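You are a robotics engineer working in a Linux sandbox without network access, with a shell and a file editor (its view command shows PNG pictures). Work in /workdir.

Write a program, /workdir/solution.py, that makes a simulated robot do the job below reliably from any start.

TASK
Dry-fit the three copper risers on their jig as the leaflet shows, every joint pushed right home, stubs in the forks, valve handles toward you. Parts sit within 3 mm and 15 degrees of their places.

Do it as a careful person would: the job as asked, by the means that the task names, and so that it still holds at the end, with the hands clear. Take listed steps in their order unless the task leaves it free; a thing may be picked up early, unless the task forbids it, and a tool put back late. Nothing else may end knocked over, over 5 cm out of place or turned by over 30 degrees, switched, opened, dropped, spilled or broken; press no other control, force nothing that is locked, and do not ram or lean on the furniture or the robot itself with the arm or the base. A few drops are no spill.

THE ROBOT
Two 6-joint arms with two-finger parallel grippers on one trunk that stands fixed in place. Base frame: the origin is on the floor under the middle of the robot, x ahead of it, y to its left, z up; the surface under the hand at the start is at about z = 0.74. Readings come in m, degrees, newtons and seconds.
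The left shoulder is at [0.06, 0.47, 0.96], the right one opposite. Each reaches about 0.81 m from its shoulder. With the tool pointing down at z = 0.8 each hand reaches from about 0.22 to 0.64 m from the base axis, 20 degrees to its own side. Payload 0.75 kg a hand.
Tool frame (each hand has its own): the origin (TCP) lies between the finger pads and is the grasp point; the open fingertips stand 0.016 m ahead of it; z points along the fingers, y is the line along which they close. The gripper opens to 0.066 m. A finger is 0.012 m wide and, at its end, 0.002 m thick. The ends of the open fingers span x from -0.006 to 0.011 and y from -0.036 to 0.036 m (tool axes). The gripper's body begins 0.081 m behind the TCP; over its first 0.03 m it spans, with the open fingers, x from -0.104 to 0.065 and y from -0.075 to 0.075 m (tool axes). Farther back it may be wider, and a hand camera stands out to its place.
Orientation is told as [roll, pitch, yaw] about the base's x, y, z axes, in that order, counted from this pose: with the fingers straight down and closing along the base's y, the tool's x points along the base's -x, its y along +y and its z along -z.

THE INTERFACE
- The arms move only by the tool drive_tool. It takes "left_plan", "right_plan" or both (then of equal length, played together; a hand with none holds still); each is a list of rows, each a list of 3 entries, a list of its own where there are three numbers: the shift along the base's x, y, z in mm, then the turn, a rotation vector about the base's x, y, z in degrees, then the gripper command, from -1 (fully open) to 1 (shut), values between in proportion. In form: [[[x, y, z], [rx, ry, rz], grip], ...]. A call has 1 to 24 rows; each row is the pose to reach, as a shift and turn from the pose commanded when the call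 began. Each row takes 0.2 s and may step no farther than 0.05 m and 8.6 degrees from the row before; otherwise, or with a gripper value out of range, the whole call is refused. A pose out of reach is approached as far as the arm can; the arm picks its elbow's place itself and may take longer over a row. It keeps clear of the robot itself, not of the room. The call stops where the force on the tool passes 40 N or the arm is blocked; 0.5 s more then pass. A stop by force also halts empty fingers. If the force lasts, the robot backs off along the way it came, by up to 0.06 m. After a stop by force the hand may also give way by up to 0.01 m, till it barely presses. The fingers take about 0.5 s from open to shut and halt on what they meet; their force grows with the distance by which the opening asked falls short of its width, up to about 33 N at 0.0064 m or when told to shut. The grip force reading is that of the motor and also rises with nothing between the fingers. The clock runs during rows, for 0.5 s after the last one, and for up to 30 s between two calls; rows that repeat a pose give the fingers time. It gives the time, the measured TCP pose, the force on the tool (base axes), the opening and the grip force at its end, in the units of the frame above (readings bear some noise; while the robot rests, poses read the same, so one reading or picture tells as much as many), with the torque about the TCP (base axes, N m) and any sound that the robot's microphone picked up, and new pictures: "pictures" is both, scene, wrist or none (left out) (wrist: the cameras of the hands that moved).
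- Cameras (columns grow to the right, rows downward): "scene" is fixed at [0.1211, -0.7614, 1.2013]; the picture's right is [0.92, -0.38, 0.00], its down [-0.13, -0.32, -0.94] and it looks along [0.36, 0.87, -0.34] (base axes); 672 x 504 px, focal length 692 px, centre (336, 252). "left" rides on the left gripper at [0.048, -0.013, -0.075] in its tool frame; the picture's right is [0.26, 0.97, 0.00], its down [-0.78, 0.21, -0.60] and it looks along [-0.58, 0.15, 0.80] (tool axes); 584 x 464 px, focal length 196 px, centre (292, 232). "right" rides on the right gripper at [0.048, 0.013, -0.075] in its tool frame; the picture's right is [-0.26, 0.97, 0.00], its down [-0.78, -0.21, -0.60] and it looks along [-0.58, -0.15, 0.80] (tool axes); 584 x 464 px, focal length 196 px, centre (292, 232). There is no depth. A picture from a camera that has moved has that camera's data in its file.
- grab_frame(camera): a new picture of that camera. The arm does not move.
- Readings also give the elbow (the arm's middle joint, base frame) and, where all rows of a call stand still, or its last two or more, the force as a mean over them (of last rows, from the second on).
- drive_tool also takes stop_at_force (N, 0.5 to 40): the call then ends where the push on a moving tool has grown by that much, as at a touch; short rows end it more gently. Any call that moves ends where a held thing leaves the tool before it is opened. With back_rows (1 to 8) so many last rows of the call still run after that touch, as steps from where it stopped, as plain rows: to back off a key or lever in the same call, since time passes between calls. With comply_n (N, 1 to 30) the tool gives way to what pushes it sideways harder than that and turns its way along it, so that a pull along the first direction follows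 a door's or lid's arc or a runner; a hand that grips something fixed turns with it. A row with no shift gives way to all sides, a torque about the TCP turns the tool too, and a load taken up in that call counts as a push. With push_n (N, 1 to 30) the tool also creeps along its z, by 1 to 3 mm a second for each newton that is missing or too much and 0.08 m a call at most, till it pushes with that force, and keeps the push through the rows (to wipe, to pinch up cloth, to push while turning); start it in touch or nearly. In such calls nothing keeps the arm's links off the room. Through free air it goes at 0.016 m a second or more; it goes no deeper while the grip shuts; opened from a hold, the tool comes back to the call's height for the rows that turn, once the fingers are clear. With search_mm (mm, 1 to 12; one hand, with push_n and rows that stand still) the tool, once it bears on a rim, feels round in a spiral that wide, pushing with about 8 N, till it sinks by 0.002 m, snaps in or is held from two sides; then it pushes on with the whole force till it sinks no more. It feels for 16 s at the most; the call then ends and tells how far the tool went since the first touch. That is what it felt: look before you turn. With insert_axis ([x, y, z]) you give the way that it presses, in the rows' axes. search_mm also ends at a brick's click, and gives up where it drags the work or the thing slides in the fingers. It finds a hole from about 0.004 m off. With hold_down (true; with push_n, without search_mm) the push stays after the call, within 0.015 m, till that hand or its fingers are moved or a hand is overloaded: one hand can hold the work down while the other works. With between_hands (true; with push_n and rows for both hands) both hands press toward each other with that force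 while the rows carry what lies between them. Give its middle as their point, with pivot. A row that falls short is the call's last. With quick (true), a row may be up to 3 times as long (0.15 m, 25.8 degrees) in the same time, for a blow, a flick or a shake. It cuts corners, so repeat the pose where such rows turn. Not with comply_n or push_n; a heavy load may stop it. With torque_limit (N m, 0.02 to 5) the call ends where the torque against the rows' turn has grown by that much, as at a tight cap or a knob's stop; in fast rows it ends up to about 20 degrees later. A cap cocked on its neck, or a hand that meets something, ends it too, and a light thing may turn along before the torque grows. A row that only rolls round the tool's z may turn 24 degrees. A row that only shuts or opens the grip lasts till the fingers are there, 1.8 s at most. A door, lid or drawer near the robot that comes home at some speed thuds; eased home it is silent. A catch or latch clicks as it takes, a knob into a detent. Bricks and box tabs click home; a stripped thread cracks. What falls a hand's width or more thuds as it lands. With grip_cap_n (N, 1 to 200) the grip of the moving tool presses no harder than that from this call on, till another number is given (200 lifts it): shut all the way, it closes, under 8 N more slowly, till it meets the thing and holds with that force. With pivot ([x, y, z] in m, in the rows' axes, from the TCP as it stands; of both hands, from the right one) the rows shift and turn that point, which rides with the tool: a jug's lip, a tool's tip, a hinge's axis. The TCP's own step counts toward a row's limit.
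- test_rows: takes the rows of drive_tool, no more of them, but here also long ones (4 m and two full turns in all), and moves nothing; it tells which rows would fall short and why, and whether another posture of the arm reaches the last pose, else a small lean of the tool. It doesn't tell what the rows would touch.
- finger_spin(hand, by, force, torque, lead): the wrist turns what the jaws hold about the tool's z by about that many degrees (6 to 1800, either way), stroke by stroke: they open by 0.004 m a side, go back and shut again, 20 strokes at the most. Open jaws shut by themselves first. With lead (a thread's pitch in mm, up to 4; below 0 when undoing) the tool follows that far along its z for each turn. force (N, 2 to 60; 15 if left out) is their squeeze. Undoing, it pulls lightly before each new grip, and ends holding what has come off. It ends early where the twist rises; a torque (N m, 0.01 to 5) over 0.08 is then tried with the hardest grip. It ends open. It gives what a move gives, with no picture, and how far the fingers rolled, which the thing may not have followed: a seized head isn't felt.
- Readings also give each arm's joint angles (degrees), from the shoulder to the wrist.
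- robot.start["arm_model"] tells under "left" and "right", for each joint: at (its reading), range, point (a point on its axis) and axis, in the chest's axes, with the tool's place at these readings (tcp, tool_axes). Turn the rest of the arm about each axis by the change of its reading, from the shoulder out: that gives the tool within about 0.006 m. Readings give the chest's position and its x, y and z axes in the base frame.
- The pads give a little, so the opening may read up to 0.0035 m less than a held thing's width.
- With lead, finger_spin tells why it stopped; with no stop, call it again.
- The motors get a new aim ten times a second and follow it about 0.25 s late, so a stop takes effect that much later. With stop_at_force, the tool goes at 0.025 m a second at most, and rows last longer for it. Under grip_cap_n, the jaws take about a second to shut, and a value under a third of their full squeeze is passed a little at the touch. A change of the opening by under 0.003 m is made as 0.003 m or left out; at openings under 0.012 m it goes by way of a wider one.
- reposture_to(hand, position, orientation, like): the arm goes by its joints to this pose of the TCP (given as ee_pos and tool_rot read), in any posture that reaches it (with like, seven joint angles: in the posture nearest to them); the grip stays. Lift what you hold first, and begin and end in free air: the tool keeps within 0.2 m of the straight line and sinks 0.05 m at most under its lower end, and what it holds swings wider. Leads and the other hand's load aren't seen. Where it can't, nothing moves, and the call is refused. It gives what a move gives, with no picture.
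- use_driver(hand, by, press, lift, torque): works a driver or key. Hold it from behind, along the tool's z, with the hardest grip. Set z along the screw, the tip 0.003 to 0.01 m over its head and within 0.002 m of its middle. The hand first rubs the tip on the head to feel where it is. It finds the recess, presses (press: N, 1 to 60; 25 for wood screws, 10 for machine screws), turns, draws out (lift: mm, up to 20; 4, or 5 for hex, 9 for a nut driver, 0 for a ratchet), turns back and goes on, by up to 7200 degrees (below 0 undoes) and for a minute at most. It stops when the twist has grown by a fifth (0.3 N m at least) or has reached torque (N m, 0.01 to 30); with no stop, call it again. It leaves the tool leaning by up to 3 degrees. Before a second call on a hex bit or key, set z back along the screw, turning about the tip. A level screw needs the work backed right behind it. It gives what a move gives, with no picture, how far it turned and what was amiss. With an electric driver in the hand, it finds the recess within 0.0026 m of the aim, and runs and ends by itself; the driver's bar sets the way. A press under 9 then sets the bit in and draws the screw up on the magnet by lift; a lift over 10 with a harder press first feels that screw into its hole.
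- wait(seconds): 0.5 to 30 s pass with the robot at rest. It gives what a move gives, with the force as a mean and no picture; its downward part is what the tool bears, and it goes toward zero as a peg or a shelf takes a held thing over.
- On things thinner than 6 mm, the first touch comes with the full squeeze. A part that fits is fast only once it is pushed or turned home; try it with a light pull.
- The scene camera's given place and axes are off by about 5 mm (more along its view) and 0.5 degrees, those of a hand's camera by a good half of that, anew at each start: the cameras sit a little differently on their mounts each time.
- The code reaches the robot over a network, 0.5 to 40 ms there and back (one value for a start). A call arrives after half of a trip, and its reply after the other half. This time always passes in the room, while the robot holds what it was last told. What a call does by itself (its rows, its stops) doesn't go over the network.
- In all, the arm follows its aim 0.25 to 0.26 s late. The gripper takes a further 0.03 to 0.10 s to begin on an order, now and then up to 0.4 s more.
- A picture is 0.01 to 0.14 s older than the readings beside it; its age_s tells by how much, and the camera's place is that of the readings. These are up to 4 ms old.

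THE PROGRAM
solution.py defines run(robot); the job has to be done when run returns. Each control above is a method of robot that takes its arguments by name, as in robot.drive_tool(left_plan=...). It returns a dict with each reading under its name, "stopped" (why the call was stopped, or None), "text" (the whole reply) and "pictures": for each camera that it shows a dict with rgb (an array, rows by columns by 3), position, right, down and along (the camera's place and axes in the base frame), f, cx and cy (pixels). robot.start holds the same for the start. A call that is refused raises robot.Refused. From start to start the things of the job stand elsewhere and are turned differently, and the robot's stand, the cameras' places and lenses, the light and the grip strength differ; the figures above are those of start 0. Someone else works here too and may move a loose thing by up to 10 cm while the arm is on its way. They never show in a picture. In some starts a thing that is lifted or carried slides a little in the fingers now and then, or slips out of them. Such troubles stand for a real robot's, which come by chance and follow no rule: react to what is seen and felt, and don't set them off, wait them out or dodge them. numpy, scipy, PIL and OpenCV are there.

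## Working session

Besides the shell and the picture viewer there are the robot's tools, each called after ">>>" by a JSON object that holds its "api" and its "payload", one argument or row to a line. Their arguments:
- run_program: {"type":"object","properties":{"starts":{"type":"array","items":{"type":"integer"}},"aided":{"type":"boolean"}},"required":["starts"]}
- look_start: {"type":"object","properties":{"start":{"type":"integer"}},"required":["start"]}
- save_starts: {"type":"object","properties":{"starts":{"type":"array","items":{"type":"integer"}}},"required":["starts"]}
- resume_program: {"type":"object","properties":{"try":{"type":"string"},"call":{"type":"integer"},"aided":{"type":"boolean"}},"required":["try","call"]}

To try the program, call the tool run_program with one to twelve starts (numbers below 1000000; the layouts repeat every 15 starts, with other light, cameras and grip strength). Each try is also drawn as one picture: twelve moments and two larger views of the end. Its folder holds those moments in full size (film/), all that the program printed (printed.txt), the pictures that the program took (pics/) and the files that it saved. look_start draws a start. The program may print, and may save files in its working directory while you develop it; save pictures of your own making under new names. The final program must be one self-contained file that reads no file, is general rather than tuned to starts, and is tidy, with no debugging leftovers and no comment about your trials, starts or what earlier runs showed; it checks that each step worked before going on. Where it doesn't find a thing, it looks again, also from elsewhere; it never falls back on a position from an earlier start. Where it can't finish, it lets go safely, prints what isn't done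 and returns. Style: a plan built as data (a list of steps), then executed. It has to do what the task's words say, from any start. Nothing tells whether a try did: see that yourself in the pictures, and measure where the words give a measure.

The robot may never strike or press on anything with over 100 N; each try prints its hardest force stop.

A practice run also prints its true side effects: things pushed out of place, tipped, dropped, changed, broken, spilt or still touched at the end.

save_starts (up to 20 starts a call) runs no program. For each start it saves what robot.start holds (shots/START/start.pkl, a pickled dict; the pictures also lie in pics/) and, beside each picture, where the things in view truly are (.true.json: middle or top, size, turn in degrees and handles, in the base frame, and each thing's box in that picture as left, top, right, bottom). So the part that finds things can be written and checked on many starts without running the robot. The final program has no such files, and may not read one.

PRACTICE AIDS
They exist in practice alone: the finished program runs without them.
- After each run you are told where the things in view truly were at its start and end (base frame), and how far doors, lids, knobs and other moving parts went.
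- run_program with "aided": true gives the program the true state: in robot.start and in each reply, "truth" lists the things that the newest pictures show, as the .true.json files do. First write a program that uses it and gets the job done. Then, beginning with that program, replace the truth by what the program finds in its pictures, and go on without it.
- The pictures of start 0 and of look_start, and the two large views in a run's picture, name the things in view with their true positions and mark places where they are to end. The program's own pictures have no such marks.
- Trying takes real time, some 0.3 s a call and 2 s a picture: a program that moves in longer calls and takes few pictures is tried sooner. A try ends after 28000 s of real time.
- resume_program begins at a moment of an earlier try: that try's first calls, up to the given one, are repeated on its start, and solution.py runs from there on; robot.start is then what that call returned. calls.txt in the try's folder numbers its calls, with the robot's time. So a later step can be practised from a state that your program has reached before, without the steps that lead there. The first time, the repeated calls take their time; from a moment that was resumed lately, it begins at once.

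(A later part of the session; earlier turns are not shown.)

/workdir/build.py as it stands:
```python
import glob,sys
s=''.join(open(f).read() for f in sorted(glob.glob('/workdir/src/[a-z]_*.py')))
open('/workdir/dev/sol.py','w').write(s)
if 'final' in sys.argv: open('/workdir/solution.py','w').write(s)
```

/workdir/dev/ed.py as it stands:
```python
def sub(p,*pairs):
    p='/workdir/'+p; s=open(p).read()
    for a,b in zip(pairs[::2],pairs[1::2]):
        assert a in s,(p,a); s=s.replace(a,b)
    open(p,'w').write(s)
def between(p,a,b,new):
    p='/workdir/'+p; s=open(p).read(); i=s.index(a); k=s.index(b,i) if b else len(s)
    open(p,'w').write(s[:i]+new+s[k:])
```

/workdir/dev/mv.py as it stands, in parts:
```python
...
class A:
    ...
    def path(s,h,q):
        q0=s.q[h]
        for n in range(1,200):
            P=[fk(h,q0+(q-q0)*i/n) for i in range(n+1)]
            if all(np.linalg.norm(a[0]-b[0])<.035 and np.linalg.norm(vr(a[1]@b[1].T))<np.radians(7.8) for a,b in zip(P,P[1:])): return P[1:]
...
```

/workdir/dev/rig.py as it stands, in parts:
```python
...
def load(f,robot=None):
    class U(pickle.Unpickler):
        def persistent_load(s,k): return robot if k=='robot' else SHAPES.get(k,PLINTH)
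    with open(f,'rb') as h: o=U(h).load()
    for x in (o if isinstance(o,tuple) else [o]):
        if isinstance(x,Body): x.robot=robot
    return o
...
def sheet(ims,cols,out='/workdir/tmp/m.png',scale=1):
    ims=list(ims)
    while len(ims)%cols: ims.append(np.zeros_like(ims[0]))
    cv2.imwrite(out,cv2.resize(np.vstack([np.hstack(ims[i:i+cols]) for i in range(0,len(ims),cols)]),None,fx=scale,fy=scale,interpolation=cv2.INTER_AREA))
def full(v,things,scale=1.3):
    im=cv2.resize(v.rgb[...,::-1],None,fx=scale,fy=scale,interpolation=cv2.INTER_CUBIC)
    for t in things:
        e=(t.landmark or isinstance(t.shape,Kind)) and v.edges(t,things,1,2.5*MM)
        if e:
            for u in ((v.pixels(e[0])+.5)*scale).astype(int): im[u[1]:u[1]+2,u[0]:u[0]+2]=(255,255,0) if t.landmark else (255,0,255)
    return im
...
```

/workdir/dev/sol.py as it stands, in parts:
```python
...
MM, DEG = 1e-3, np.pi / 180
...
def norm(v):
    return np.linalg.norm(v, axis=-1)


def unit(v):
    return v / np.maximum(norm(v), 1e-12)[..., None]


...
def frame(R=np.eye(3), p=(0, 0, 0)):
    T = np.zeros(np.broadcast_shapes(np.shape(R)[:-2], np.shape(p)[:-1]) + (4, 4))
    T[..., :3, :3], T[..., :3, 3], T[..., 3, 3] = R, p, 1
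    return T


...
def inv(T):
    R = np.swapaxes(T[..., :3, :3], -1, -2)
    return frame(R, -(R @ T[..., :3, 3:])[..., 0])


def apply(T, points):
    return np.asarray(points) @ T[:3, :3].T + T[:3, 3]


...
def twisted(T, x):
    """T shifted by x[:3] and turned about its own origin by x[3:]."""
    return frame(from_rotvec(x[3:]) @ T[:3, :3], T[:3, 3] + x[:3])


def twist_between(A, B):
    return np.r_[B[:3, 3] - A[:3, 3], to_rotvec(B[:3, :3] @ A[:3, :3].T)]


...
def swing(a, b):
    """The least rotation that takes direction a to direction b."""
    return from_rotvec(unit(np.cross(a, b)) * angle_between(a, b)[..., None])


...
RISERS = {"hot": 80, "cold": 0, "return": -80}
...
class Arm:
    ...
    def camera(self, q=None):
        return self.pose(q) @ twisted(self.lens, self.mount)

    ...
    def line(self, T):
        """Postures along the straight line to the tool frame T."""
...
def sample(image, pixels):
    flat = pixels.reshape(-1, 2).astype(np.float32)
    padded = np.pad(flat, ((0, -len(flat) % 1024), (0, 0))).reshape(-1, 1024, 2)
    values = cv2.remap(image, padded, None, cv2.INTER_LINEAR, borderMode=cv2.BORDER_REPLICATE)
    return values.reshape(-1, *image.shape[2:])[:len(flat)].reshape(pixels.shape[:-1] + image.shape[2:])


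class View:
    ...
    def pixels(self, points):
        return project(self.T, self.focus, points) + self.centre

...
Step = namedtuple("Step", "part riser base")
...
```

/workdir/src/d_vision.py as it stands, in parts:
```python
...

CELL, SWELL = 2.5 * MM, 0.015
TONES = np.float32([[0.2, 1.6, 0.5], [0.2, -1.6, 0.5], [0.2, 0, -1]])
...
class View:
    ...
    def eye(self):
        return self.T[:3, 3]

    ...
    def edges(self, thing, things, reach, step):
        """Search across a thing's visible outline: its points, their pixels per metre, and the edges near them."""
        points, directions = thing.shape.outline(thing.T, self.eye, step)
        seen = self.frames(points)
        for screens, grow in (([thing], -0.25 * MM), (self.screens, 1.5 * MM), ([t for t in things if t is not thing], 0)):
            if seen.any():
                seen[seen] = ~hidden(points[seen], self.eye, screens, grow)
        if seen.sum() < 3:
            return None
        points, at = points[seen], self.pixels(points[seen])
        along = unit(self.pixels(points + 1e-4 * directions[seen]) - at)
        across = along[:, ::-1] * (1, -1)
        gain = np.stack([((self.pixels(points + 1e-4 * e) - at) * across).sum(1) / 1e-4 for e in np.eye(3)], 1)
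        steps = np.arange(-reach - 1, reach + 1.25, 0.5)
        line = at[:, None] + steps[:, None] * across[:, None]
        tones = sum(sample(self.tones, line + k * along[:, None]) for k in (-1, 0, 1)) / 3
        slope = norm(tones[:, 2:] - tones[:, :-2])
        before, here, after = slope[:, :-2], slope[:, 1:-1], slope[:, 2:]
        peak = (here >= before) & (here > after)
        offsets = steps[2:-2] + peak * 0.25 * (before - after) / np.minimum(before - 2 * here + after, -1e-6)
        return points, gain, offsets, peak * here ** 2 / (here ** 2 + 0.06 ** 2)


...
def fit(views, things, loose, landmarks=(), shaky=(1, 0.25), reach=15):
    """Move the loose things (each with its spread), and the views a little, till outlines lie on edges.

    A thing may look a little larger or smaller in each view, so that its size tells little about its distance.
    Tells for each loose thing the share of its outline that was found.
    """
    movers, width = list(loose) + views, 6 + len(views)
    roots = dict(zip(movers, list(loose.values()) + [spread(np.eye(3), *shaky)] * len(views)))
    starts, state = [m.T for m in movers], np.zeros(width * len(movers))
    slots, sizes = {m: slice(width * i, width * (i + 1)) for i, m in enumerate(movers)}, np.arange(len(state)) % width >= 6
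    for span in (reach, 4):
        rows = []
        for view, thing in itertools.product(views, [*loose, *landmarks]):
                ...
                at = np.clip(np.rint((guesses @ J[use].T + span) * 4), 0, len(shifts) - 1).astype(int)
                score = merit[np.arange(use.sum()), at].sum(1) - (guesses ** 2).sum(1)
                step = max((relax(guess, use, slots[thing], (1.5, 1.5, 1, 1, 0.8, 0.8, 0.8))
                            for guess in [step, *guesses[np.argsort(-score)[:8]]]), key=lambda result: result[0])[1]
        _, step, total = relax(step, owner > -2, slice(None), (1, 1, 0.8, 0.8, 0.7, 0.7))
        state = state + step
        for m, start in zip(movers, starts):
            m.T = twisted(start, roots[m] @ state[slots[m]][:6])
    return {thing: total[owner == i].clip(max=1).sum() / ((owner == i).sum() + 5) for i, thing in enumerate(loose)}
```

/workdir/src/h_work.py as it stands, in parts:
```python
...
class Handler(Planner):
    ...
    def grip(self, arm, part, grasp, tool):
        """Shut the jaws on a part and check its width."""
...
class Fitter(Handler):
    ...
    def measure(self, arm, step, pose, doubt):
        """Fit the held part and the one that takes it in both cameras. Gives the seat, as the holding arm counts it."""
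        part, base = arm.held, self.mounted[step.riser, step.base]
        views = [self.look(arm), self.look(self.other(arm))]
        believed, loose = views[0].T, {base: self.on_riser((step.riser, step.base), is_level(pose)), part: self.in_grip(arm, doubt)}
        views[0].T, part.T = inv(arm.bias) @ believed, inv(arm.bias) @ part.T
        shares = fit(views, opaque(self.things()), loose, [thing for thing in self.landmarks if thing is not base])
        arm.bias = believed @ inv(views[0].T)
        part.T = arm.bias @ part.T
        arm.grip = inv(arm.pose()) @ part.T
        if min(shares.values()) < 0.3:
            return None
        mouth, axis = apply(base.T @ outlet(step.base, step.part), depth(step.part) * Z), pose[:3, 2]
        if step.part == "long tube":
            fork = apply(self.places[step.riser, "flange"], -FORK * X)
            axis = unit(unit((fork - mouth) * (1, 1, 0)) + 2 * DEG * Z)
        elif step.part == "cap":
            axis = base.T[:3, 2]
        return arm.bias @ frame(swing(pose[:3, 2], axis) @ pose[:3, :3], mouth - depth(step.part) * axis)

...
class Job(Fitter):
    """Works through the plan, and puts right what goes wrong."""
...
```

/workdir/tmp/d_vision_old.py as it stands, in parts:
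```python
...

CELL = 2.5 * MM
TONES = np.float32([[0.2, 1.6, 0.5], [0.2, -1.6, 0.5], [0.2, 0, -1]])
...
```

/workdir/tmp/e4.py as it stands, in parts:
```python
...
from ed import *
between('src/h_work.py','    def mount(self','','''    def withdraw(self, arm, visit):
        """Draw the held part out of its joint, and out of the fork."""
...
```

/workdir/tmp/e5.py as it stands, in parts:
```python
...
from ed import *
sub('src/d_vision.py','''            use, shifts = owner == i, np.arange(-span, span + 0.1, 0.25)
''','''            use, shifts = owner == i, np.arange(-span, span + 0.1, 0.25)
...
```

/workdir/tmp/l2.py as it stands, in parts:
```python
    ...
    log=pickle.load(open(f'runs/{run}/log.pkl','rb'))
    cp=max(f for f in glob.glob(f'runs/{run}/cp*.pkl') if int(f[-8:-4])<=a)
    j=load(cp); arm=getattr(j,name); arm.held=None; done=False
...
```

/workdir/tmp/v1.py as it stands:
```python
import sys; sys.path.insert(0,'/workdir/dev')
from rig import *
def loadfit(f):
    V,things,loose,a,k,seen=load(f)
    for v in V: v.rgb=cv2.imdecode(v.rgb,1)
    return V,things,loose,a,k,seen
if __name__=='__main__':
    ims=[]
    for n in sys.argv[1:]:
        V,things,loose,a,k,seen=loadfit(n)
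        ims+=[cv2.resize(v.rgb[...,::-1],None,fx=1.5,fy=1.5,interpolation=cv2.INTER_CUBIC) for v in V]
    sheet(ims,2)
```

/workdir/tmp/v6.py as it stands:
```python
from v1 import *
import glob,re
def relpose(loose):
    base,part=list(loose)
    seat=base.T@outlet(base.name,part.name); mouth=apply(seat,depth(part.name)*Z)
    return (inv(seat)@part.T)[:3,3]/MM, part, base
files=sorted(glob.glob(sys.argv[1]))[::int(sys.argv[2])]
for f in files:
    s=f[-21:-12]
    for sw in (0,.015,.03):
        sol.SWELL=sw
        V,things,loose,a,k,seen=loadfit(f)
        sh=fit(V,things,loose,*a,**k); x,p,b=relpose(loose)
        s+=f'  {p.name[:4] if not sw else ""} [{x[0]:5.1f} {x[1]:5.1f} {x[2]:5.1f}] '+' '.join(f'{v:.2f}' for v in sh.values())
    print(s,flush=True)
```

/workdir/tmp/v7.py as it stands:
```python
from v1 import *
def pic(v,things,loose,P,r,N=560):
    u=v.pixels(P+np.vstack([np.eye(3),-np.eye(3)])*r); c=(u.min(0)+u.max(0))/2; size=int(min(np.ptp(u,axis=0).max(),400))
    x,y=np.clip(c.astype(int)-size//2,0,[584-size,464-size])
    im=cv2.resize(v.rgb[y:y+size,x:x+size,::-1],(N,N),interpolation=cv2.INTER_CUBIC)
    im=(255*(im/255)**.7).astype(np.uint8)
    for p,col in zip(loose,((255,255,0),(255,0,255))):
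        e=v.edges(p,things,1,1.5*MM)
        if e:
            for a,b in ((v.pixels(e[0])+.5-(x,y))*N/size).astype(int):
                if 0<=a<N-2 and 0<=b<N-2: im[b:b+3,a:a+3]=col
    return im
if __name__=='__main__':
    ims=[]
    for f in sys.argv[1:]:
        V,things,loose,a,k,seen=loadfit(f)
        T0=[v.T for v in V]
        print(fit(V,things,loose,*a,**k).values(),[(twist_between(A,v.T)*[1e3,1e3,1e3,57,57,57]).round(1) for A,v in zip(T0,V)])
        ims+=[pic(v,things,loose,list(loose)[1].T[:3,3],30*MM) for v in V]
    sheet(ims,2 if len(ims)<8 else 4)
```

View /workdir/tmp/m.png

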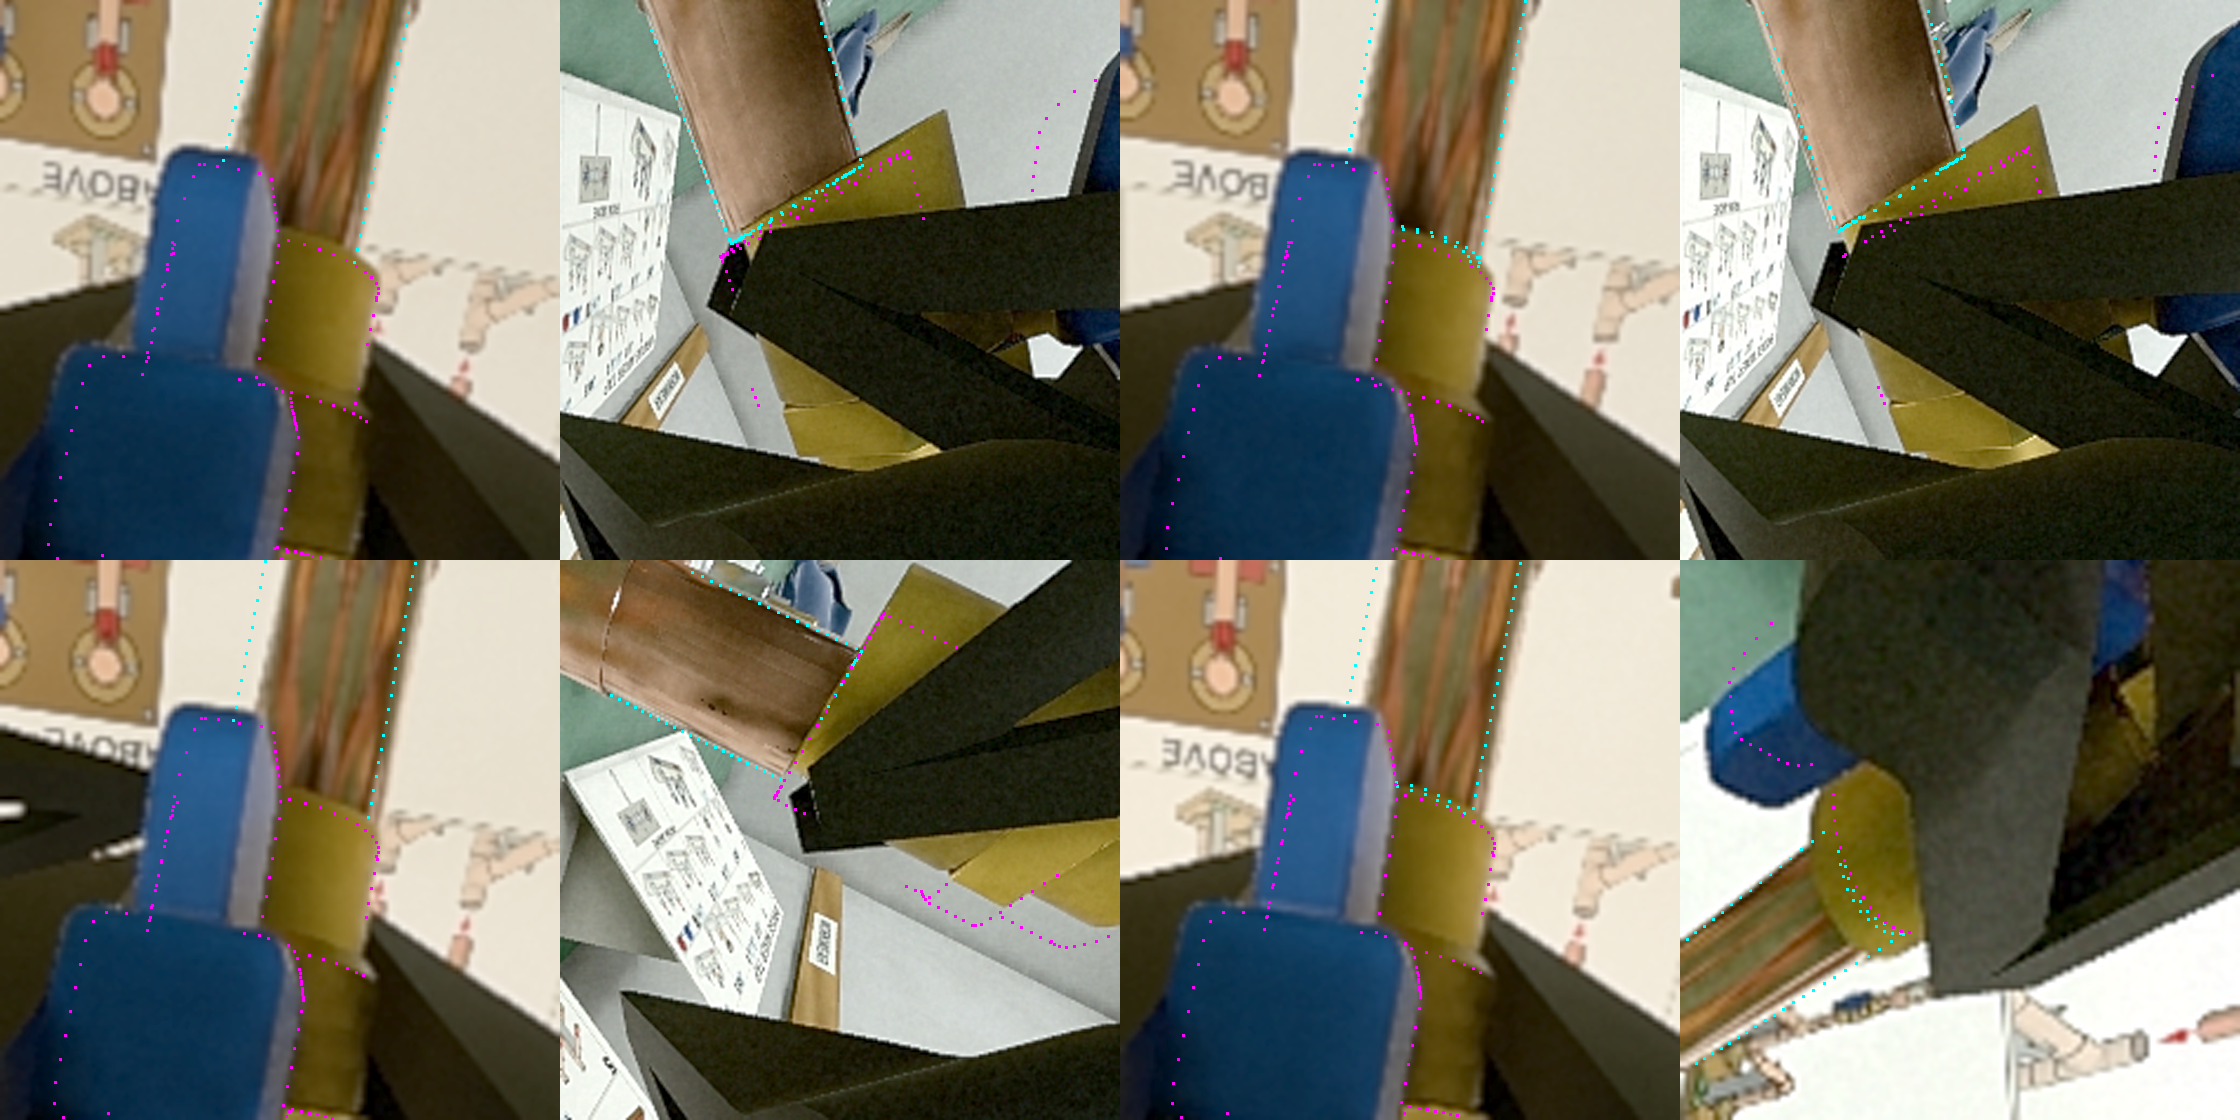

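```bash
cd /workdir; cat > tmp/e1.py <<'E'
import sys; sys.path.insert(0,'/workdir/dev')
from ed import *
sub('src/d_vision.py','''        steps = np.arange(-reach - 1, reach + 1.25, 0.5)
''','''        coarse = np.maximum(norm(gain) * GRAIN, 1)[:, None]
        steps, across, gain = np.arange(-reach - 1, reach + 1.25, 0.5), across * coarse, gain / coarse
''','CELL, SWELL = 2.5 * MM, 0.015','CELL, GRAIN, SWELL = 2.5 * MM, 0.45 * MM, 0.015')
E
python3 tmp/e1.py; python3 build.py; sed -i 's/for sw in (0,.015,.03)/for sw in (0,.007,.015)/' tmp/v6.py
OMP_NUM_THREADS=1 python3 tmp/v6.py 'runs/036_start0/fits/*measure.pkl' 2
```

```text
fits/0613  blue [ -3.5   1.3  29.7] 0.57 0.52   [ -3.4   1.5  29.6] 0.59 0.52   [ -3.3   1.9  29.5] 0.68 0.51
fits/0626  blue [ -3.2   1.1  13.4] 0.49 0.61   [ -3.2   1.1  13.3] 0.50 0.62   [ -3.0   1.1  13.4] 0.51 0.61
fits/0644  blue [ -3.0  -1.8  15.1] 0.45 0.61   [ -2.9  -1.9  15.1] 0.42 0.61   [ -2.9  -1.8  15.0] 0.42 0.61
fits/0654  blue [ -1.9  -0.5  15.7] 0.53 0.61   [ -2.0  -0.5  15.7] 0.53 0.61   [ -2.1  -0.3  15.7] 0.54 0.61
fits/0662  blue [ -2.6   1.5  15.4] 0.42 0.64   [ -2.6   1.5  15.4] 0.43 0.65   [ -2.8   1.5  15.3] 0.42 0.64
fits/0677  blue [ -2.2  -0.5  15.2] 0.39 0.60   [ -2.0  -0.4  15.3] 0.40 0.60   [ -2.2  -0.7  15.4] 0.40 0.61
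fits/0691  blue [ -3.4  -0.5  16.4] 0.40 0.62   [ -3.2  -0.5  16.5] 0.42 0.62   [ -3.1  -0.7  16.8] 0.40 0.63
fits/0714  blue [ -1.3  -1.0  17.0] 0.40 0.63   [ -1.3  -1.1  17.1] 0.40 0.63   [ -0.4  -1.2  17.0] 0.40 0.62
fits/0727  blue [ -3.2  -1.2  15.7] 0.47 0.55   [ -2.1  -1.4  17.0] 0.39 0.55   [ -2.1  -1.6  17.1] 0.40 0.56
fits/0743  blue [ -1.7  -1.0  15.3] 0.39 0.55   [ -1.6  -1.1  15.4] 0.42 0.54   [ -1.7  -1.2  15.7] 0.49 0.53
fits/0757  blue [ -1.2   0.5  15.4] 0.49 0.55   [ -0.9   0.2  15.3] 0.51 0.55   [ -0.7   0.1  15.8] 0.50 0.56
fits/0768  blue [ -1.5   0.3  15.6] 0.54 0.57   [ -1.4   0.2  15.7] 0.54 0.57   [ -0.0   0.1  15.7] 0.56 0.56
fits/0782  blue [  0.3  -1.0  14.2] 0.49 0.55   [  1.3  -1.3  15.5] 0.48 0.53   [  1.3  -1.3  14.2] 0.51 0.55
fits/0796  blue [ -0.8   0.6  15.1] 0.55 0.54   [ -0.4   0.8  15.1] 0.54 0.54   [ -0.6   0.4  15.2] 0.43 0.56
fits/0816  blue [ -1.9  -0.4  15.4] 0.41 0.55   [ -1.4  -0.8  15.0] 0.41 0.56   [ -1.3  -0.8  15.1] 0.41 0.55
fits/0849  blue [ -1.3   2.1  28.8] 0.57 0.48   [ -1.3   2.2  28.7] 0.59 0.47   [ -1.3   2.3  28.4] 0.59 0.43
fits/0861  blue [ -3.6  -0.6  13.0] 0.68 0.62   [ -3.4  -0.5  13.0] 0.66 0.57   [ -3.1  -0.4  13.3] 0.70 0.54
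fits/0876  blue [ -3.6  -1.2  12.8] 0.71 0.64   [ -3.8  -1.2  12.9] 0.72 0.65   [ -3.5  -0.6  13.0] 0.68 0.65
fits/0887  blue [ -4.2  -0.3  12.9] 0.48 0.63   [ -4.2  -0.3  13.0] 0.48 0.64   [ -4.1  -0.5  12.9] 0.46 0.63
fits/0899  blue [ -1.4   1.1  12.6] 0.54 0.58   [ -1.2   1.1  12.5] 0.53 0.58   [ -1.2   1.1  13.6] 0.57 0.59
fits/0914  blue [ -4.2   1.2  12.5] 0.51 0.58   [ -4.0   1.1  12.1] 0.50 0.58   [ -4.0   1.2  12.5] 0.52 0.58
fits/0925  blue [ -2.3  -1.0  13.2] 0.41 0.57   [ -2.3  -1.0  13.4] 0.42 0.57   [ -2.5  -1.2  13.1] 0.42 0.57
fits/0938  blue [ -3.0  -0.9  15.3] 0.59 0.64   [ -3.0  -0.9  15.4] 0.58 0.64   [ -2.9  -1.0  15.4] 0.58 0.64
fits/0951  blue [ -2.6   3.0  14.9] 0.59 0.59   [ -2.6   3.0  14.6] 0.59 0.60   [ -2.6   3.0  14.9] 0.59 0.60
fits/0961  blue [ -0.2   0.2   6.7] 0.37 0.58   [ -0.4   0.2   7.0] 0.36 0.58   [ -0.2   0.1   7.3] 0.39 0.58
fits/0972  blue [ -1.5  -1.6  18.3] 0.51 0.62   [ -1.4  -1.6  18.3] 0.51 0.61   [ -0.9  -1.7  18.3] 0.54 0.62
fits/0979  blue [ -1.6   0.5  18.0] 0.52 0.60   [ -0.9   0.5  17.6] 0.51 0.60   [ -0.0   0.3  17.4] 0.52 0.61
fits/0991  blue [ -6.0   0.6  16.7] 0.54 0.59   [ -5.6   0.6  16.8] 0.54 0.59   [ -4.0   0.3  16.2] 0.54 0.59
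fits/1006  blue [ -2.7  -0.3  15.6] 0.51 0.62   [ -2.1  -0.3  15.5] 0.50 0.63   [ -1.1  -0.4  15.6] 0.50 0.63
fits/1028  blue [ -3.4  -0.8  15.5] 0.49 0.62   [ -3.4  -0.9  15.6] 0.50 0.62   [ -2.7  -0.9  15.5] 0.51 0.62
```

```bash
cd /workdir; cp tmp/d_vision_old.py src/d_vision.py; cat > tmp/e1.py <<'E'
import sys; sys.path.insert(0,'/workdir/dev')
from ed import *
sub('src/d_vision.py','''        steps = np.arange(-reach - 1, reach + 1.25, 0.5)
''','''        coarse = np.maximum(norm(gain) * GRAIN, 1)[:, None]
        steps, across, gain = np.arange(-reach - 1, reach + 1.25, 0.5), across * coarse, gain / coarse
''','CELL = 2.5 * MM','CELL, GRAIN = 2.5 * MM, 0.45 * MM',
'''Search across a thing's visible outline: its points, their pixels per metre, and the edges near them."""''',
'''Search across a thing's visible outline, in steps of a pixel or, close up, of GRAIN.

        Gives the outline's points, their steps per metre, and the offsets and strengths of the edges near them.
        """''',
'''    Tells for each loose thing the share of its outline that was found.''','''    Tells for each loose thing the share of its outline that was found: in all views, then in each.''',
'''    return {thing: total[owner == i].clip(max=1).sum() / ((owner == i).sum() + 5) for i, thing in enumerate(loose)}''',
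'''    return {thing: total[owner == i].clip(max=1).sum() / ((owner == i).sum() + 5) for i, thing in enumerate(loose)}''')
sub('src/d_vision.py',''': in all views, then in each.''','.')
sub('src/h_work.py','''        views[0].T, part.T = inv(arm.bias) @ believed, inv(arm.bias) @ part.T
''','''        views[0].T = twisted(believed, 0.6 * twist_between(believed, inv(arm.bias) @ believed))
        part.T = views[0].T @ inv(believed) @ part.T
''')
E
python3 tmp/e1.py; python3 build.py; cat > tmp/rp.py <<'E'
"replay the measures of a run with the current code"
from v7 import *
import glob,re
def replay(run,lo=0,hi=9999,show=()):
    cps=sorted(glob.glob(f'runs/{run}/cp*.pkl')); j=load(cps[0]); key=None; ims=[]
    lines={int(m[1]):l for l in open(f'runs/{run}/exp.txt') if (m:=re.match(r'\[(\d+) \d+s\]   meas',l))}
    last=None
    for f in sorted(glob.glob(f'runs/{run}/fits/*')):
        n=int(f.split('/')[-1][:4])
        if not lo<=n<=hi: continue
        if 'measure' not in f: last=None; continue
        V,things,loose,a,k,seen=loadfit(f); base,part=list(loose)
        riser=min(RISERS,key=lambda r:abs(j.places[r,'flange'][1,3]-base.T[1,3])); step=Step(part.name,riser,base.name)
        arm=min(j.arms,key=lambda A:norm(A.camera(V[0].counted+A.offset)[:3,3]-V[0].eye))
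        arm.counted=V[0].counted; believed=arm.camera()
        if last is None:
            arm.bias=np.eye(4); arm.grip=inv(arm.pose())@believed@inv(V[0].T)@part.T; doubt=1.5; print(step)
        else: doubt=1
        last=n; V[0].T=believed; arm.held=part; part.T=arm.pose()@arm.grip; j.mounted[riser,base.name]=base
        views=iter(V); j.look=lambda arm:next(views); j.things=lambda *but:things; j.landmarks=a[0]
        pose=j.places[riser,part.name]
        seat=Job.measure(j,arm,step,pose,doubt)
        x=None if seat is None else ((inv(frame(swing(Z,seat[:3,2]),seat[:3,3]))@part.T)[:3,3]/MM).round(1)
        b=(apply(arm.bias,part.T[:3,3])-part.T[:3,3])/MM
        print(n,x,SH[0],'bias',b.round(1),'grip',(arm.grip[:3,3]/MM).round(1),'   was',lines[n].split('meas')[1][:38],flush=True)
        if n in show:
            part.T=inv(arm.bias)@part.T; ims+=[pic(v,things,loose,part.T[:3,3],30*MM) for v in V]
    if ims: sheet(ims,2 if len(ims)<8 else 4)
SH=[0]; _fit=sol.fit
def fit2(views,things,loose,*a,**k):
    r=_fit(views,things,loose,*a,**k); s=''
    for t in loose:
        s+=f'{r[t]:.2f}('
        for v in views:
            e=v.edges(t,things,3,1.5*MM)
            s+='- ' if not e else f'{(e[3]*np.exp(-.5*(e[2]/.7)**2)).sum(1).clip(max=1).mean():.2f}/{len(e[0])} '
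        s=s[:-1]+') '
    SH[0]=s; return r
sol.fit=fit2
if __name__=='__main__': replay(sys.argv[1],*map(int,sys.argv[2:4]),show=list(map(int,sys.argv[4:])))
E
OMP_NUM_THREADS=1 python3 tmp/rp.py 036_start0 0 9999 626 677 876 991
```

```text
Step(part='blue valve', riser='cold', base='short tube')
613 [-3.6  1.2 29.7] 0.58(0.43/112 0.87/74) 0.52(0.48/193 0.58/72)  bias [ 1.2 -0.2 -0.7] grip [15.3  0.7 12.1]    was  [ 0.7  0.8 30.2] tilt 1 0.50 0.37 bia
617 [-3.4  2.2 13.4] 0.56(0.31/53 0.78/83) 0.62(0.69/193 0.49/57)  bias [-0.2 -0.5  0.1] grip [16.3  0.2  9.9]    was  [ 0.2  1.9 15.5] tilt 0 0.45 0.40 bia
626 [-4.1  0.9 11.4] 0.56(0.31/31 0.84/46) 0.68(0.71/190 0.60/45)  bias [-0.3 -0.4  0.3] grip [16.4  0.4  9.8]    was  [ 0.8  0.  14.1] tilt 0 0.38 0.48 bia
636 [-5.5 -1.  11.4] 0.55(0.27/31 0.77/50) 0.73(0.70/190 0.91/47)  bias [-0.3 -0.4  0.2] grip [16.7  0.2  9.5]    was  [ 0.5 -1.5 14.2] tilt 0 0.37 0.50 bia
644 [-4.3  0.8 11.4] 0.47(0.35/37 0.62/46) 0.72(0.69/195 0.89/47)  bias [ 0.  -0.5  0.1] grip [16.4  0.   9.7]    was  [-0.1 -2.8 15. ] tilt 0 0.41 0.52 bia
647 [-5.2  3.5 13. ] 0.61(0.26/32 0.86/84) 0.72(0.71/194 0.90/53)  bias [ 0.4 -0.5  0.1] grip [16.3  0.2  9.8]    was  [ 0.1  0.3 16.1] tilt 0 0.50 0.51 bia
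654 [-3.4  2.1 11.1] 0.45(0.31/31 0.54/43) 0.73(0.71/190 0.85/46)  bias [ 0.3 -0.4  0.3] grip [16.4  0.3  9.7]    was  [ 0.9 -1.  15.5] tilt 1 0.41 0.49 bia
660 [-3.2  1.8 11.2] 0.46(0.31/31 0.57/40) 0.73(0.71/194 0.87/46)  bias [ 0.2 -0.2  0.2] grip [16.3  0.1  9.7]    was  None 0.24 0.50 bias [ 0.8 -0.8 -2.1] 
662 [-3.2  1.8 11.2] 0.44(0.32/31 0.53/41) 0.73(0.71/196 0.87/46)  bias [ 0.2 -0.1  0.2] grip [16.3  0.1  9.7]    was  [ 1.   1.3 16. ] tilt 1 0.30 0.50 bia
670 [-3.  -1.9 10.9] 0.42(0.29/44 0.62/32) 0.72(0.70/196 0.89/52)  bias [ 0.2 -0.2  0.4] grip [16.4  0.   9.6]    was  [ 0.6 -1.9 16.3] tilt 1 0.39 0.51 bia
677 [-3.2 -0.9 10.8] 0.49(0.27/32 0.56/34) 0.68(0.64/223 0.85/53)  bias [-0.1 -0.4  0.3] grip [16.5 -0.6  9.3]    was  [ 0.1 -1.1 16.7] tilt 1 0.44 0.50 bia
682 [-2.6 -0.9 10.9] 0.50(0.32/32 0.61/32) 0.67(0.64/228 0.89/54)  bias [ 0.2 -0.1  0.5] grip [16.6 -0.7  9.3]    was  [ 0.5  0.7 16.9] tilt 1 0.32 0.53 bia
691 [-2.6 -1.5 10.7] 0.43(0.24/32 0.61/32) 0.63(0.64/227 0.82/53)  bias [ 0.3 -0.3  0.8] grip [16.7 -0.8  9.2]    was  [ 0.5 -0.9 17.5] tilt 2 0.38 0.51 bia
700 [-4.1 -2.3 10.5] 0.36(0.19/31 0.40/38) 0.59(0.60/230 0.64/51)  bias [ 1.  -0.5  0.8] grip [16.9 -0.8  9. ]    was  [ 0.9 -1.  17.4] tilt 1 0.30 0.52 bia
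714 [-1.3 -3.2 11.5] 0.39(0.24/39 0.64/32) 0.63(0.63/226 0.80/52)  bias [-0.1 -0.2  0.1] grip [17.1 -0.9  8.9]    was  [ 0.9 -1.3 18.4] tilt 0 0.47 0.53 bia
723 [-1.5 -3.3 11.2] 0.35(0.26/41 0.53/31) 0.67(0.65/219 0.83/53)  bias [-0.3 -0.1  0.2] grip [16.6 -0.9  9.2]    was  None 0.30 0.52 bias [ 3.  -2.2 -5.2] 
727 [-1.1 -2.3 11.7] 0.41(0.15/33 0.85/14) 0.65(0.62/224 0.70/197)  bias [-0.2  0.   0.1] grip [16.7 -0.9  9.1]    was  [ 0.5 -1.3 16.5] tilt 0 0.48 0.43 bia
733 [-0.6 -1.6 11.5] 0.41(0.28/33 0.80/13) 0.65(0.62/223 0.70/196)  bias [-0.2 -0.   0.2] grip [16.6 -0.9  9.1]    was  [ 1.4  0.1 16.2] tilt 0 0.53 0.44 bia
743 [ 0.4 -3.5 11.9] 0.41(0.32/55 0.55/25) 0.65(0.61/215 0.71/197)  bias [-0.  -0.2  0.2] grip [16.5 -0.9  9.1]    was  [-0.4 -1.4 16.8] tilt 1 0.46 0.44 bia
749 [ 0.3 -3.3 11.1] 0.42(0.19/41 0.62/20) 0.66(0.62/213 0.69/198)  bias [-0.2 -0.4  0.5] grip [16.4 -0.9  9.2]    was  [ 1.1 -1.6 16.2] tilt 1 0.53 0.44 bia
757 [-0.6 -1.4 11.6] 0.50(0.30/33 0.74/14) 0.64(0.62/219 0.68/198)  bias [-0.  -0.3  0.2] grip [16.5 -0.9  9.2]    was  [ 0.6  0.1 16.4] tilt 0 0.48 0.42 bia
763 [-1.5 -1.4 11.5] 0.47(0.31/33 0.71/16) 0.66(0.63/220 0.71/197)  bias [-0.  -0.2 -0.1] grip [16.6 -0.9  9.1]    was  [ 0.4  0.2 16.5] tilt 1 0.46 0.43 bia
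768 [-2.2 -1.5 11. ] 0.47(0.37/39 0.72/24) 0.64(0.61/223 0.68/198)  bias [ 0.1 -0.1  0.3] grip [16.4 -0.9  9.3]    was  [ 0.8  0.2 16.9] tilt 1 0.53 0.44 bia
775 [-0.  -3.5 11.2] 0.42(0.33/57 0.69/23) 0.67(0.61/213 0.74/198)  bias [ 0.1 -0.4  0.4] grip [16.7 -1.   9. ]    was  [-0.4 -1.4 16.9] tilt 1 0.44 0.45 bia
782 [-0.2 -3.2 10.8] 0.34(0.30/50 0.68/16) 0.64(0.58/217 0.70/200)  bias [ 0.2 -0.5  0.5] grip [16.4 -0.9  9.2]    was  [ 3.1 -1.2 15.4] tilt 1 0.51 0.45 bia
786 [-2.8 -1.2 12.8] 0.34(0.35/33 0.38/24) 0.63(0.57/221 0.70/194)  bias [-0.4 -0.4  0.3] grip [16.7 -1.   9. ]    was  [-1.6  0.2 17.6] tilt 1 0.38 0.42 bia
796 [-0.6 -3.6 11.5] 0.39(0.28/47 0.70/14) 0.63(0.60/216 0.70/200)  bias [ 0.  -0.4  0.3] grip [16.6 -0.9  9.2]    was  [ 1.7  0.2 16.2] tilt 0 0.50 0.45 bia
808 [-0.6 -3.1 11.3] 0.44(0.33/54 0.72/24) 0.64(0.60/216 0.70/202)  bias [ 0.2 -0.4  0.4] grip [16.4 -1.   9.2]    was  [ 2.1 -0.8 16.2] tilt 1 0.39 0.42 bia
816 [-0.4 -3.8 11.2] 0.36(0.30/61 0.69/21) 0.65(0.60/213 0.71/202)  bias [ 0.2 -0.5  0.5] grip [16.3 -1.   9.2]    was  [ 0.3 -1.1 16.4] tilt 1 0.45 0.43 bia
823 [ 0.6 -3.2 11.2] 0.39(0.34/57 0.70/17) 0.65(0.60/213 0.71/202)  bias [ 0.2 -0.3  0.4] grip [16.1 -0.8  9.4]    was  [ 1.9 -1.3 16. ] tilt 2 0.41 0.44 bia
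Step(part='blue valve', riser='cold', base='short tube')
849 [-1.7  2.  28.8] 0.57(0.42/125 0.81/107) 0.47(0.50/186 0.48/91)  bias [-0.1 -0.5 -0.3] grip [16.5  0.3 11.3]    was  [ 2.1  1.8 29.6] tilt 2 0.48 0.39 bia
852 [-6.   1.7 13.2] 0.59(0.49/45 0.63/103) 0.65(0.64/209 0.52/80)  bias [-0.5 -0.5  0.2] grip [17.6 -0.1  9.6]    was  [-0.5  1.7 14.7] tilt 1 0.51 0.41 bia
861 [-6.3 -0.4 13. ] 0.68(0.31/30 0.79/102) 0.68(0.63/216 0.82/83)  bias [ 0.2 -0.2 -0.2] grip [17.5 -0.3  9.6]    was  [-0.  -0.5 12.7] tilt 1 0.50 0.41 bia
866 [-4.8 -0.1 17.5] 0.66(0.52/62 0.81/100) 0.64(0.61/221 0.77/87)  bias [ 0.5 -0.1  0.1] grip [17.7 -0.4  9.3]    was  [ 0.4  0.5 17.8] tilt 1 0.59 0.49 bia
876 [-4.8 -1.3 12.9] 0.71(0.53/41 0.82/99) 0.66(0.61/224 0.86/81)  bias [ 0.1  0.  -0.1] grip [17.9 -0.6  9.2]    was  [ 0.2 -1.3 12.9] tilt 0 0.64 0.49 bia
880 [-4.9 -0.6 14.5] 0.57(0.51/34 0.65/60) 0.61(0.63/217 0.59/81)  bias [ 0.1 -0.4 -0.3] grip [17.8 -0.6  9.3]    was  [ 1.   0.6 15.8] tilt 0 0.41 0.53 bia
887 [-6.1 -0.9 13.2] 0.49(0.54/30 0.56/57) 0.61(0.63/215 0.65/74)  bias [-0.1 -0.4 -0.7] grip [17.7 -0.6  9.3]    was  [-2.8 -0.7 13.3] tilt 0 0.47 0.51 bia
890 [-6.4 -0.3 14.5] 0.54(0.53/34 0.57/59) 0.61(0.63/216 0.61/76)  bias [-0.2 -0.6 -0.9] grip [17.7 -0.7  9.2]    was  [-2.2  0.1 14.3] tilt 0 0.58 0.51 bia
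899 [-3.4 -0.4 12.7] 0.51(0.35/33 0.75/57) 0.59(0.60/216 0.61/76)  bias [-0.1 -0.4 -0.6] grip [17.9 -0.7  9.2]    was  [-0.2  1.1 13.1] tilt 0 0.55 0.50 bia
905 [-3.2 -0.9 15.6] 0.57(0.47/48 0.78/44) 0.63(0.59/224 0.69/175)  bias [-0.1  0.2 -0.2] grip [18.  -0.9  8.9]    was  [ 2.2  0.2 16.1] tilt 1 0.53 0.42 bia
914 [-6.9 -0.5 12.3] 0.51(0.41/41 0.68/56) 0.65(0.61/225 0.75/170)  bias [0.5 0.2 0.1] grip [17.7 -0.6  9.2]    was  [-1.4  0.6 13.2] tilt 0 0.58 0.44 bia
918 [-7.  -0.8 14.9] 0.51(0.27/33 0.66/59) 0.68(0.62/221 0.82/161)  bias [0.7 0.3 0.4] grip [17.5 -0.5  9.3]    was  [-1.2 -0.  16.8] tilt 0 0.52 0.45 bia
925 [-5.2 -3.5 11.9] 0.40(0.30/55 0.63/54) 0.66(0.61/224 0.76/176)  bias [0.5 0.  0.5] grip [17.7 -0.7  9.2]    was  [ 0.4 -1.5 14.4] tilt 1 0.33 0.44 bia
934 [-4.3 -2.3 11.6] 0.53(0.36/38 0.68/41) 0.66(0.59/226 0.76/180)  bias [ 0.3 -0.1  0.5] grip [17.7 -0.7  9. ]    was  [-0.8 -0.6 12.7] tilt 1 0.59 0.44 bia
938 [-5.  -0.9 14. ] 0.50(0.29/34 0.71/51) 0.68(0.63/221 0.85/87)  bias [ 0.7 -0.3  0.7] grip [17.4 -0.5  9.5]    was  [-0.8 -1.1 16.2] tilt 1 0.58 0.48 bia
948 [-2.7 -1.5 11.6] 0.55(0.35/32 0.77/34) 0.71(0.63/221 0.88/137)  bias [ 0.7 -0.2  0.3] grip [17.4 -0.4  9.5]    was  [-0.3  0.5 13. ] tilt 2 0.60 0.47 bia
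951 [-4.   1.4 13.5] 0.51(0.29/33 0.75/43) 0.69(0.62/222 0.84/117)  bias [ 0.7 -0.3  0.4] grip [17.5 -0.6  9.4]    was  [-0.8  2.9 14.4] tilt 0 0.57 0.48 bia
954 [-2.9 -1.4 15.9] 0.57(0.45/53 0.79/40) 0.68(0.61/224 0.86/102)  bias [ 0.9 -0.1  0.4] grip [17.6 -0.6  9.4]    was  [ 0.2  0.2 16.9] tilt 1 0.53 0.46 bia
961 [-1.5 -2.1  6.5] 0.43(0.36/47 0.48/33) 0.71(0.70/202 0.84/176)  bias [0.6 0.3 0.2] grip [17.9 -0.   9.1]    was  [ 1.5 -0.1  8.5] tilt 0 0.31 0.42 bia
966 [-0.2 -1.6  0.4] 0.50(0.38/29 0.71/13) 0.69(0.64/221 0.76/174)  bias [ 0.1  0.5 -0.2] grip [17.9 -0.6  9.1]    was  [-0.2  2.1  1.6] tilt 0 0.38 0.40 bia
972 [ 0.1 -3.1 17. ] 0.56(0.44/73 0.72/79) 0.65(0.70/198 0.50/44)  bias [ 0.   0.4 -0.2] grip [17.5 -0.3  9.5]    was  [ 0.8 -2.  18.7] tilt 1 0.48 0.51 bia
976 [-0.1  0.4  6.7] 0.52(0.38/25 0.55/16) 0.65(0.64/219 0.91/8)  bias [ 0.1 -0.3 -0.3] grip [17.8 -0.8  9.1]    was  [2.  1.7 8. ] tilt 0 0.47 0.56 bias [
979 [-1.3 -1.3 15.4] 0.64(0.54/58 0.78/62) 0.61(0.65/213 0.54/48)  bias [-0.4  0.1  0.1] grip [17.8 -0.6  9.3]    was  [ 1.7  0.2 18.2] tilt 0 0.46 0.57 bia
987 [-0.8 -3.8 12.2] 0.34(0.14/42 0.45/34) 0.61(0.62/211 0.64/31)  bias [-0.3 -0.6 -0.2] grip [18.  -1.   9.1]    was  [ 2.9 -1.7 15.3] tilt 0 0.42 0.58 bia
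991 [-5.  -1.  14.6] 0.48(0.35/32 0.70/37) 0.59(0.62/216 0.52/40)  bias [-0.1 -0.3 -0.3] grip [17.8 -0.9  9.1]    was  [-0.7  0.1 17. ] tilt 1 0.40 0.56 bia
998 [-3.2 -1.3 11.9] 0.55(0.48/35 0.72/33) 0.62(0.63/217 0.59/29)  bias [ 0.  -0.3 -0.2] grip [17.9 -0.9  9. ]    was  [ 0.7 -1.2 15.4] tilt 1 0.46 0.59 bia
1006 [-2.9 -2.1 12.4] 0.52(0.44/33 0.63/41) 0.61(0.63/216 0.58/30)  bias [-0.5 -0.4 -0.4] grip [18.1 -1.   8.8]    was  [ 0.3 -0.6 16.3] tilt 0 0.43 0.60 bia
1016 [-2.5 -2.7 12. ] 0.47(0.48/34 0.60/26) 0.63(0.64/216 0.75/21)  bias [-0.2 -0.4 -0.4] grip [18.  -1.   8.9]    was  [ 1.3 -1.1 16.1] tilt 1 0.49 0.61 bia
1028 [-3.3 -1.8 12.4] 0.45(0.37/42 0.60/27) 0.63(0.64/216 0.68/21)  bias [ 0.  -0.4 -0.7] grip [17.8 -1.   9.2]    was  [-0.1 -1.2 16.5] tilt 0 0.48 0.60 bia
1035 [-1.  -3.5 12. ] 0.43(0.37/41 0.59/28) 0.60(0.63/215 0.57/25)  bias [ 0.2 -0.3 -0.5] grip [17.9 -0.9  9.1]    was  [ 2.  -1.4 15.5] tilt 1 0.43 0.60 bia
```

View /workdir/tmp/m.png

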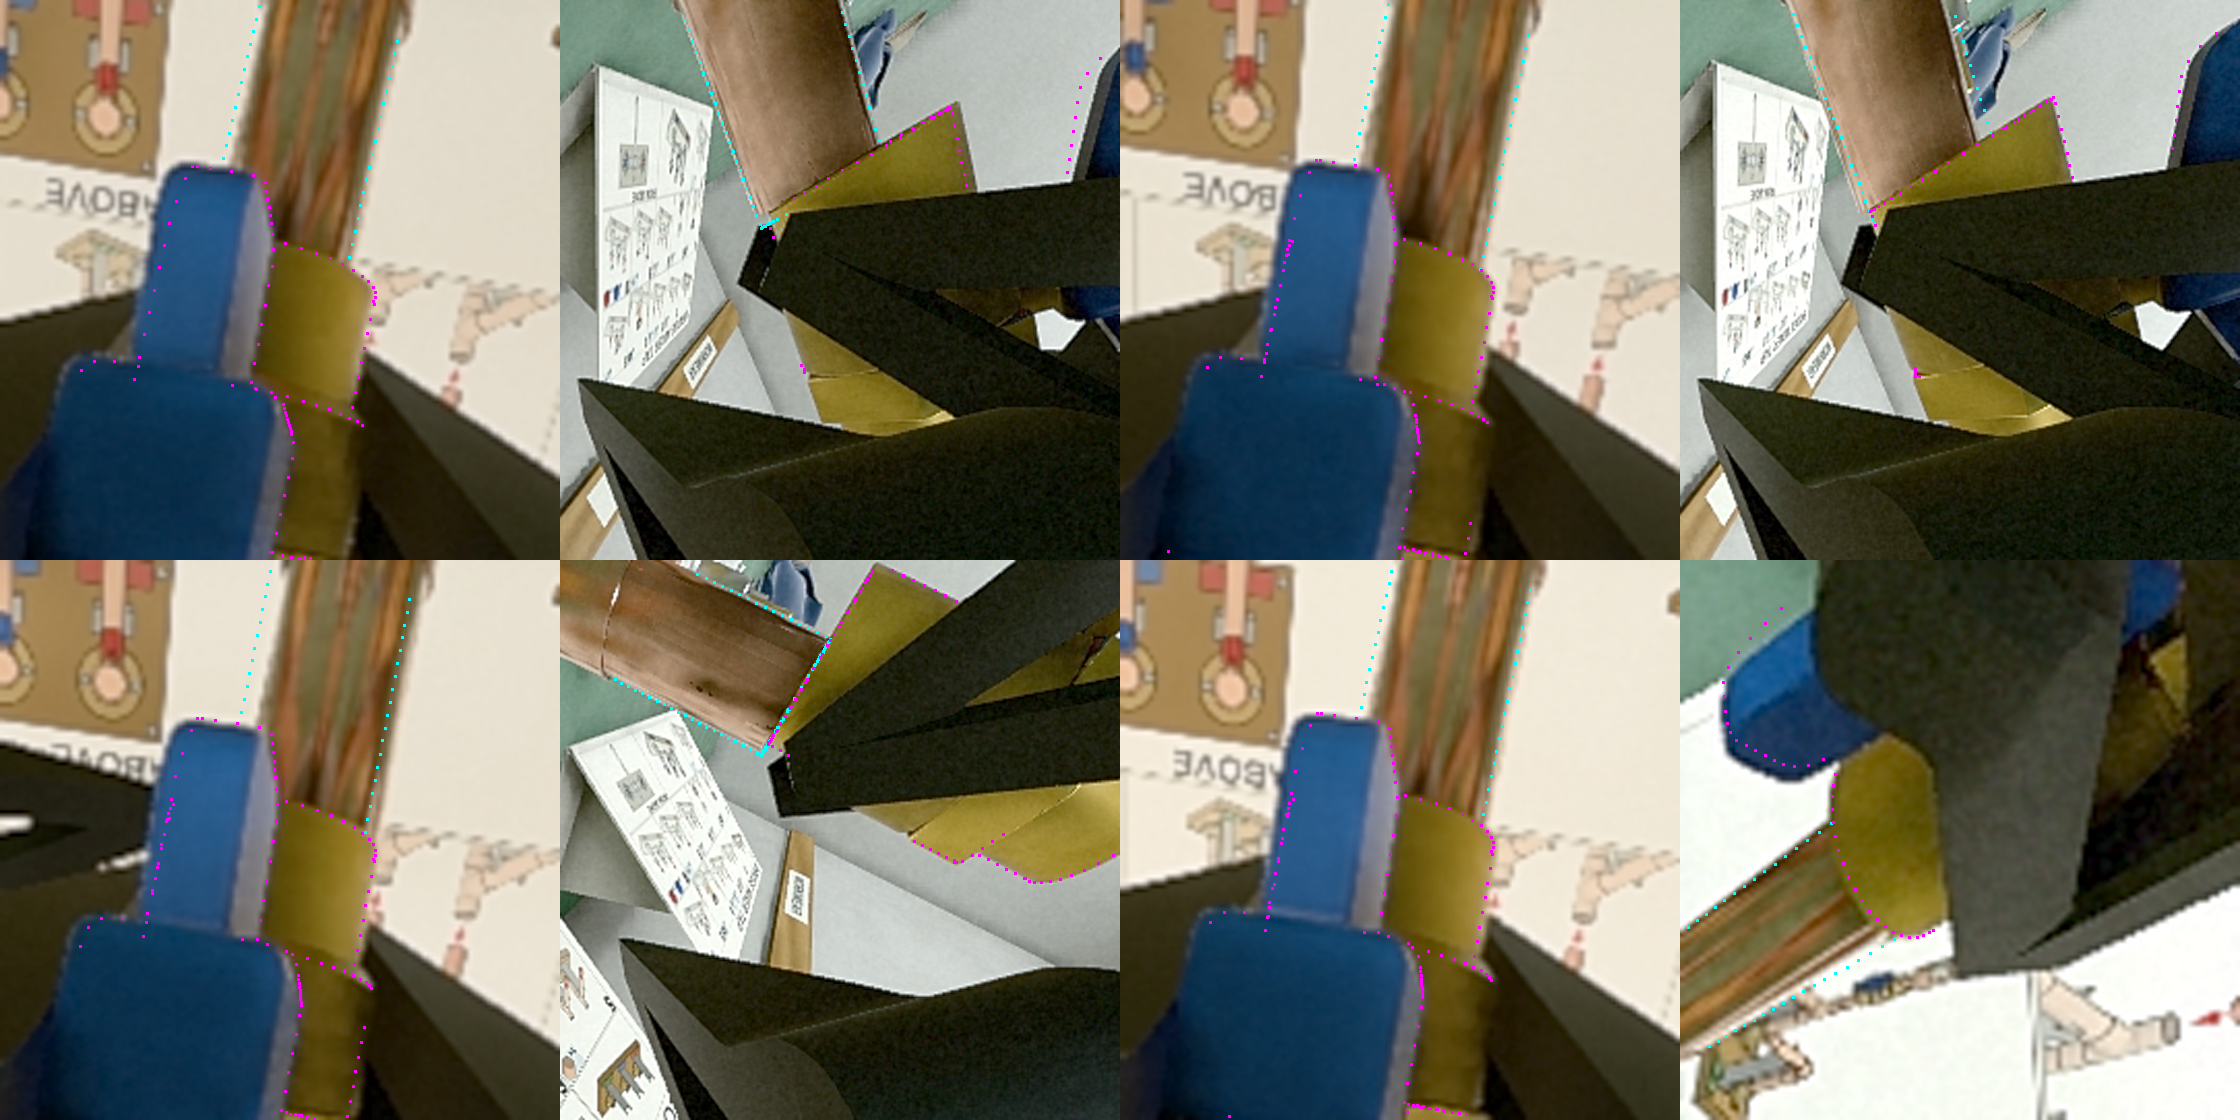

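```bash
cd /workdir; cat > tmp/v8.py <<'E'
from v1 import *
W=1500;im=np.full((900,W,3),255,np.uint8)
for r,(f,i) in enumerate([('0849',0),('0866',0),('0880',1)]):
    V,things,loose,a,k,seen=loadfit(f'runs/036_start0/fits/{f}_measure.pkl'); fit(V,things,loose,*a,**k)
    v=V[i]; base=list(loose)[0]; c=apply(base.T,np.array([[0,0,z] for z in np.linspace(24,32,9)])*MM)
    side=unit(np.cross(base.T[:3,2],c[4]-v.eye)); s=np.linspace(-12,12,W)*MM
    pr=sample(v.rgb.astype(np.float32),v.pixels(c[:,None]+s[:,None]*side)).mean(0)
    print(norm(v.pixels(c[4]+MM*side)-v.pixels(c[4])),'px/mm')
    for ch,col in enumerate([(0,0,255),(0,160,0),(255,0,0)]): cv2.polylines(im,[np.c_[np.arange(W),r*300+290-pr[:,ch]].astype(np.int32)],False,col,2)
for m in range(-12,13): x=int((m+12)/24*W); cv2.line(im,(x,0),(x,900),(0,0,0) if abs(m)==8 else (220,220,220),1)
cv2.imwrite('tmp/m.png',im)
E
OMP_NUM_THREADS=1 python3 tmp/v8.py
```

```text
2.1343063129134645 px/mm
2.1767567979331233 px/mm
1.454477795753103 px/mm
```

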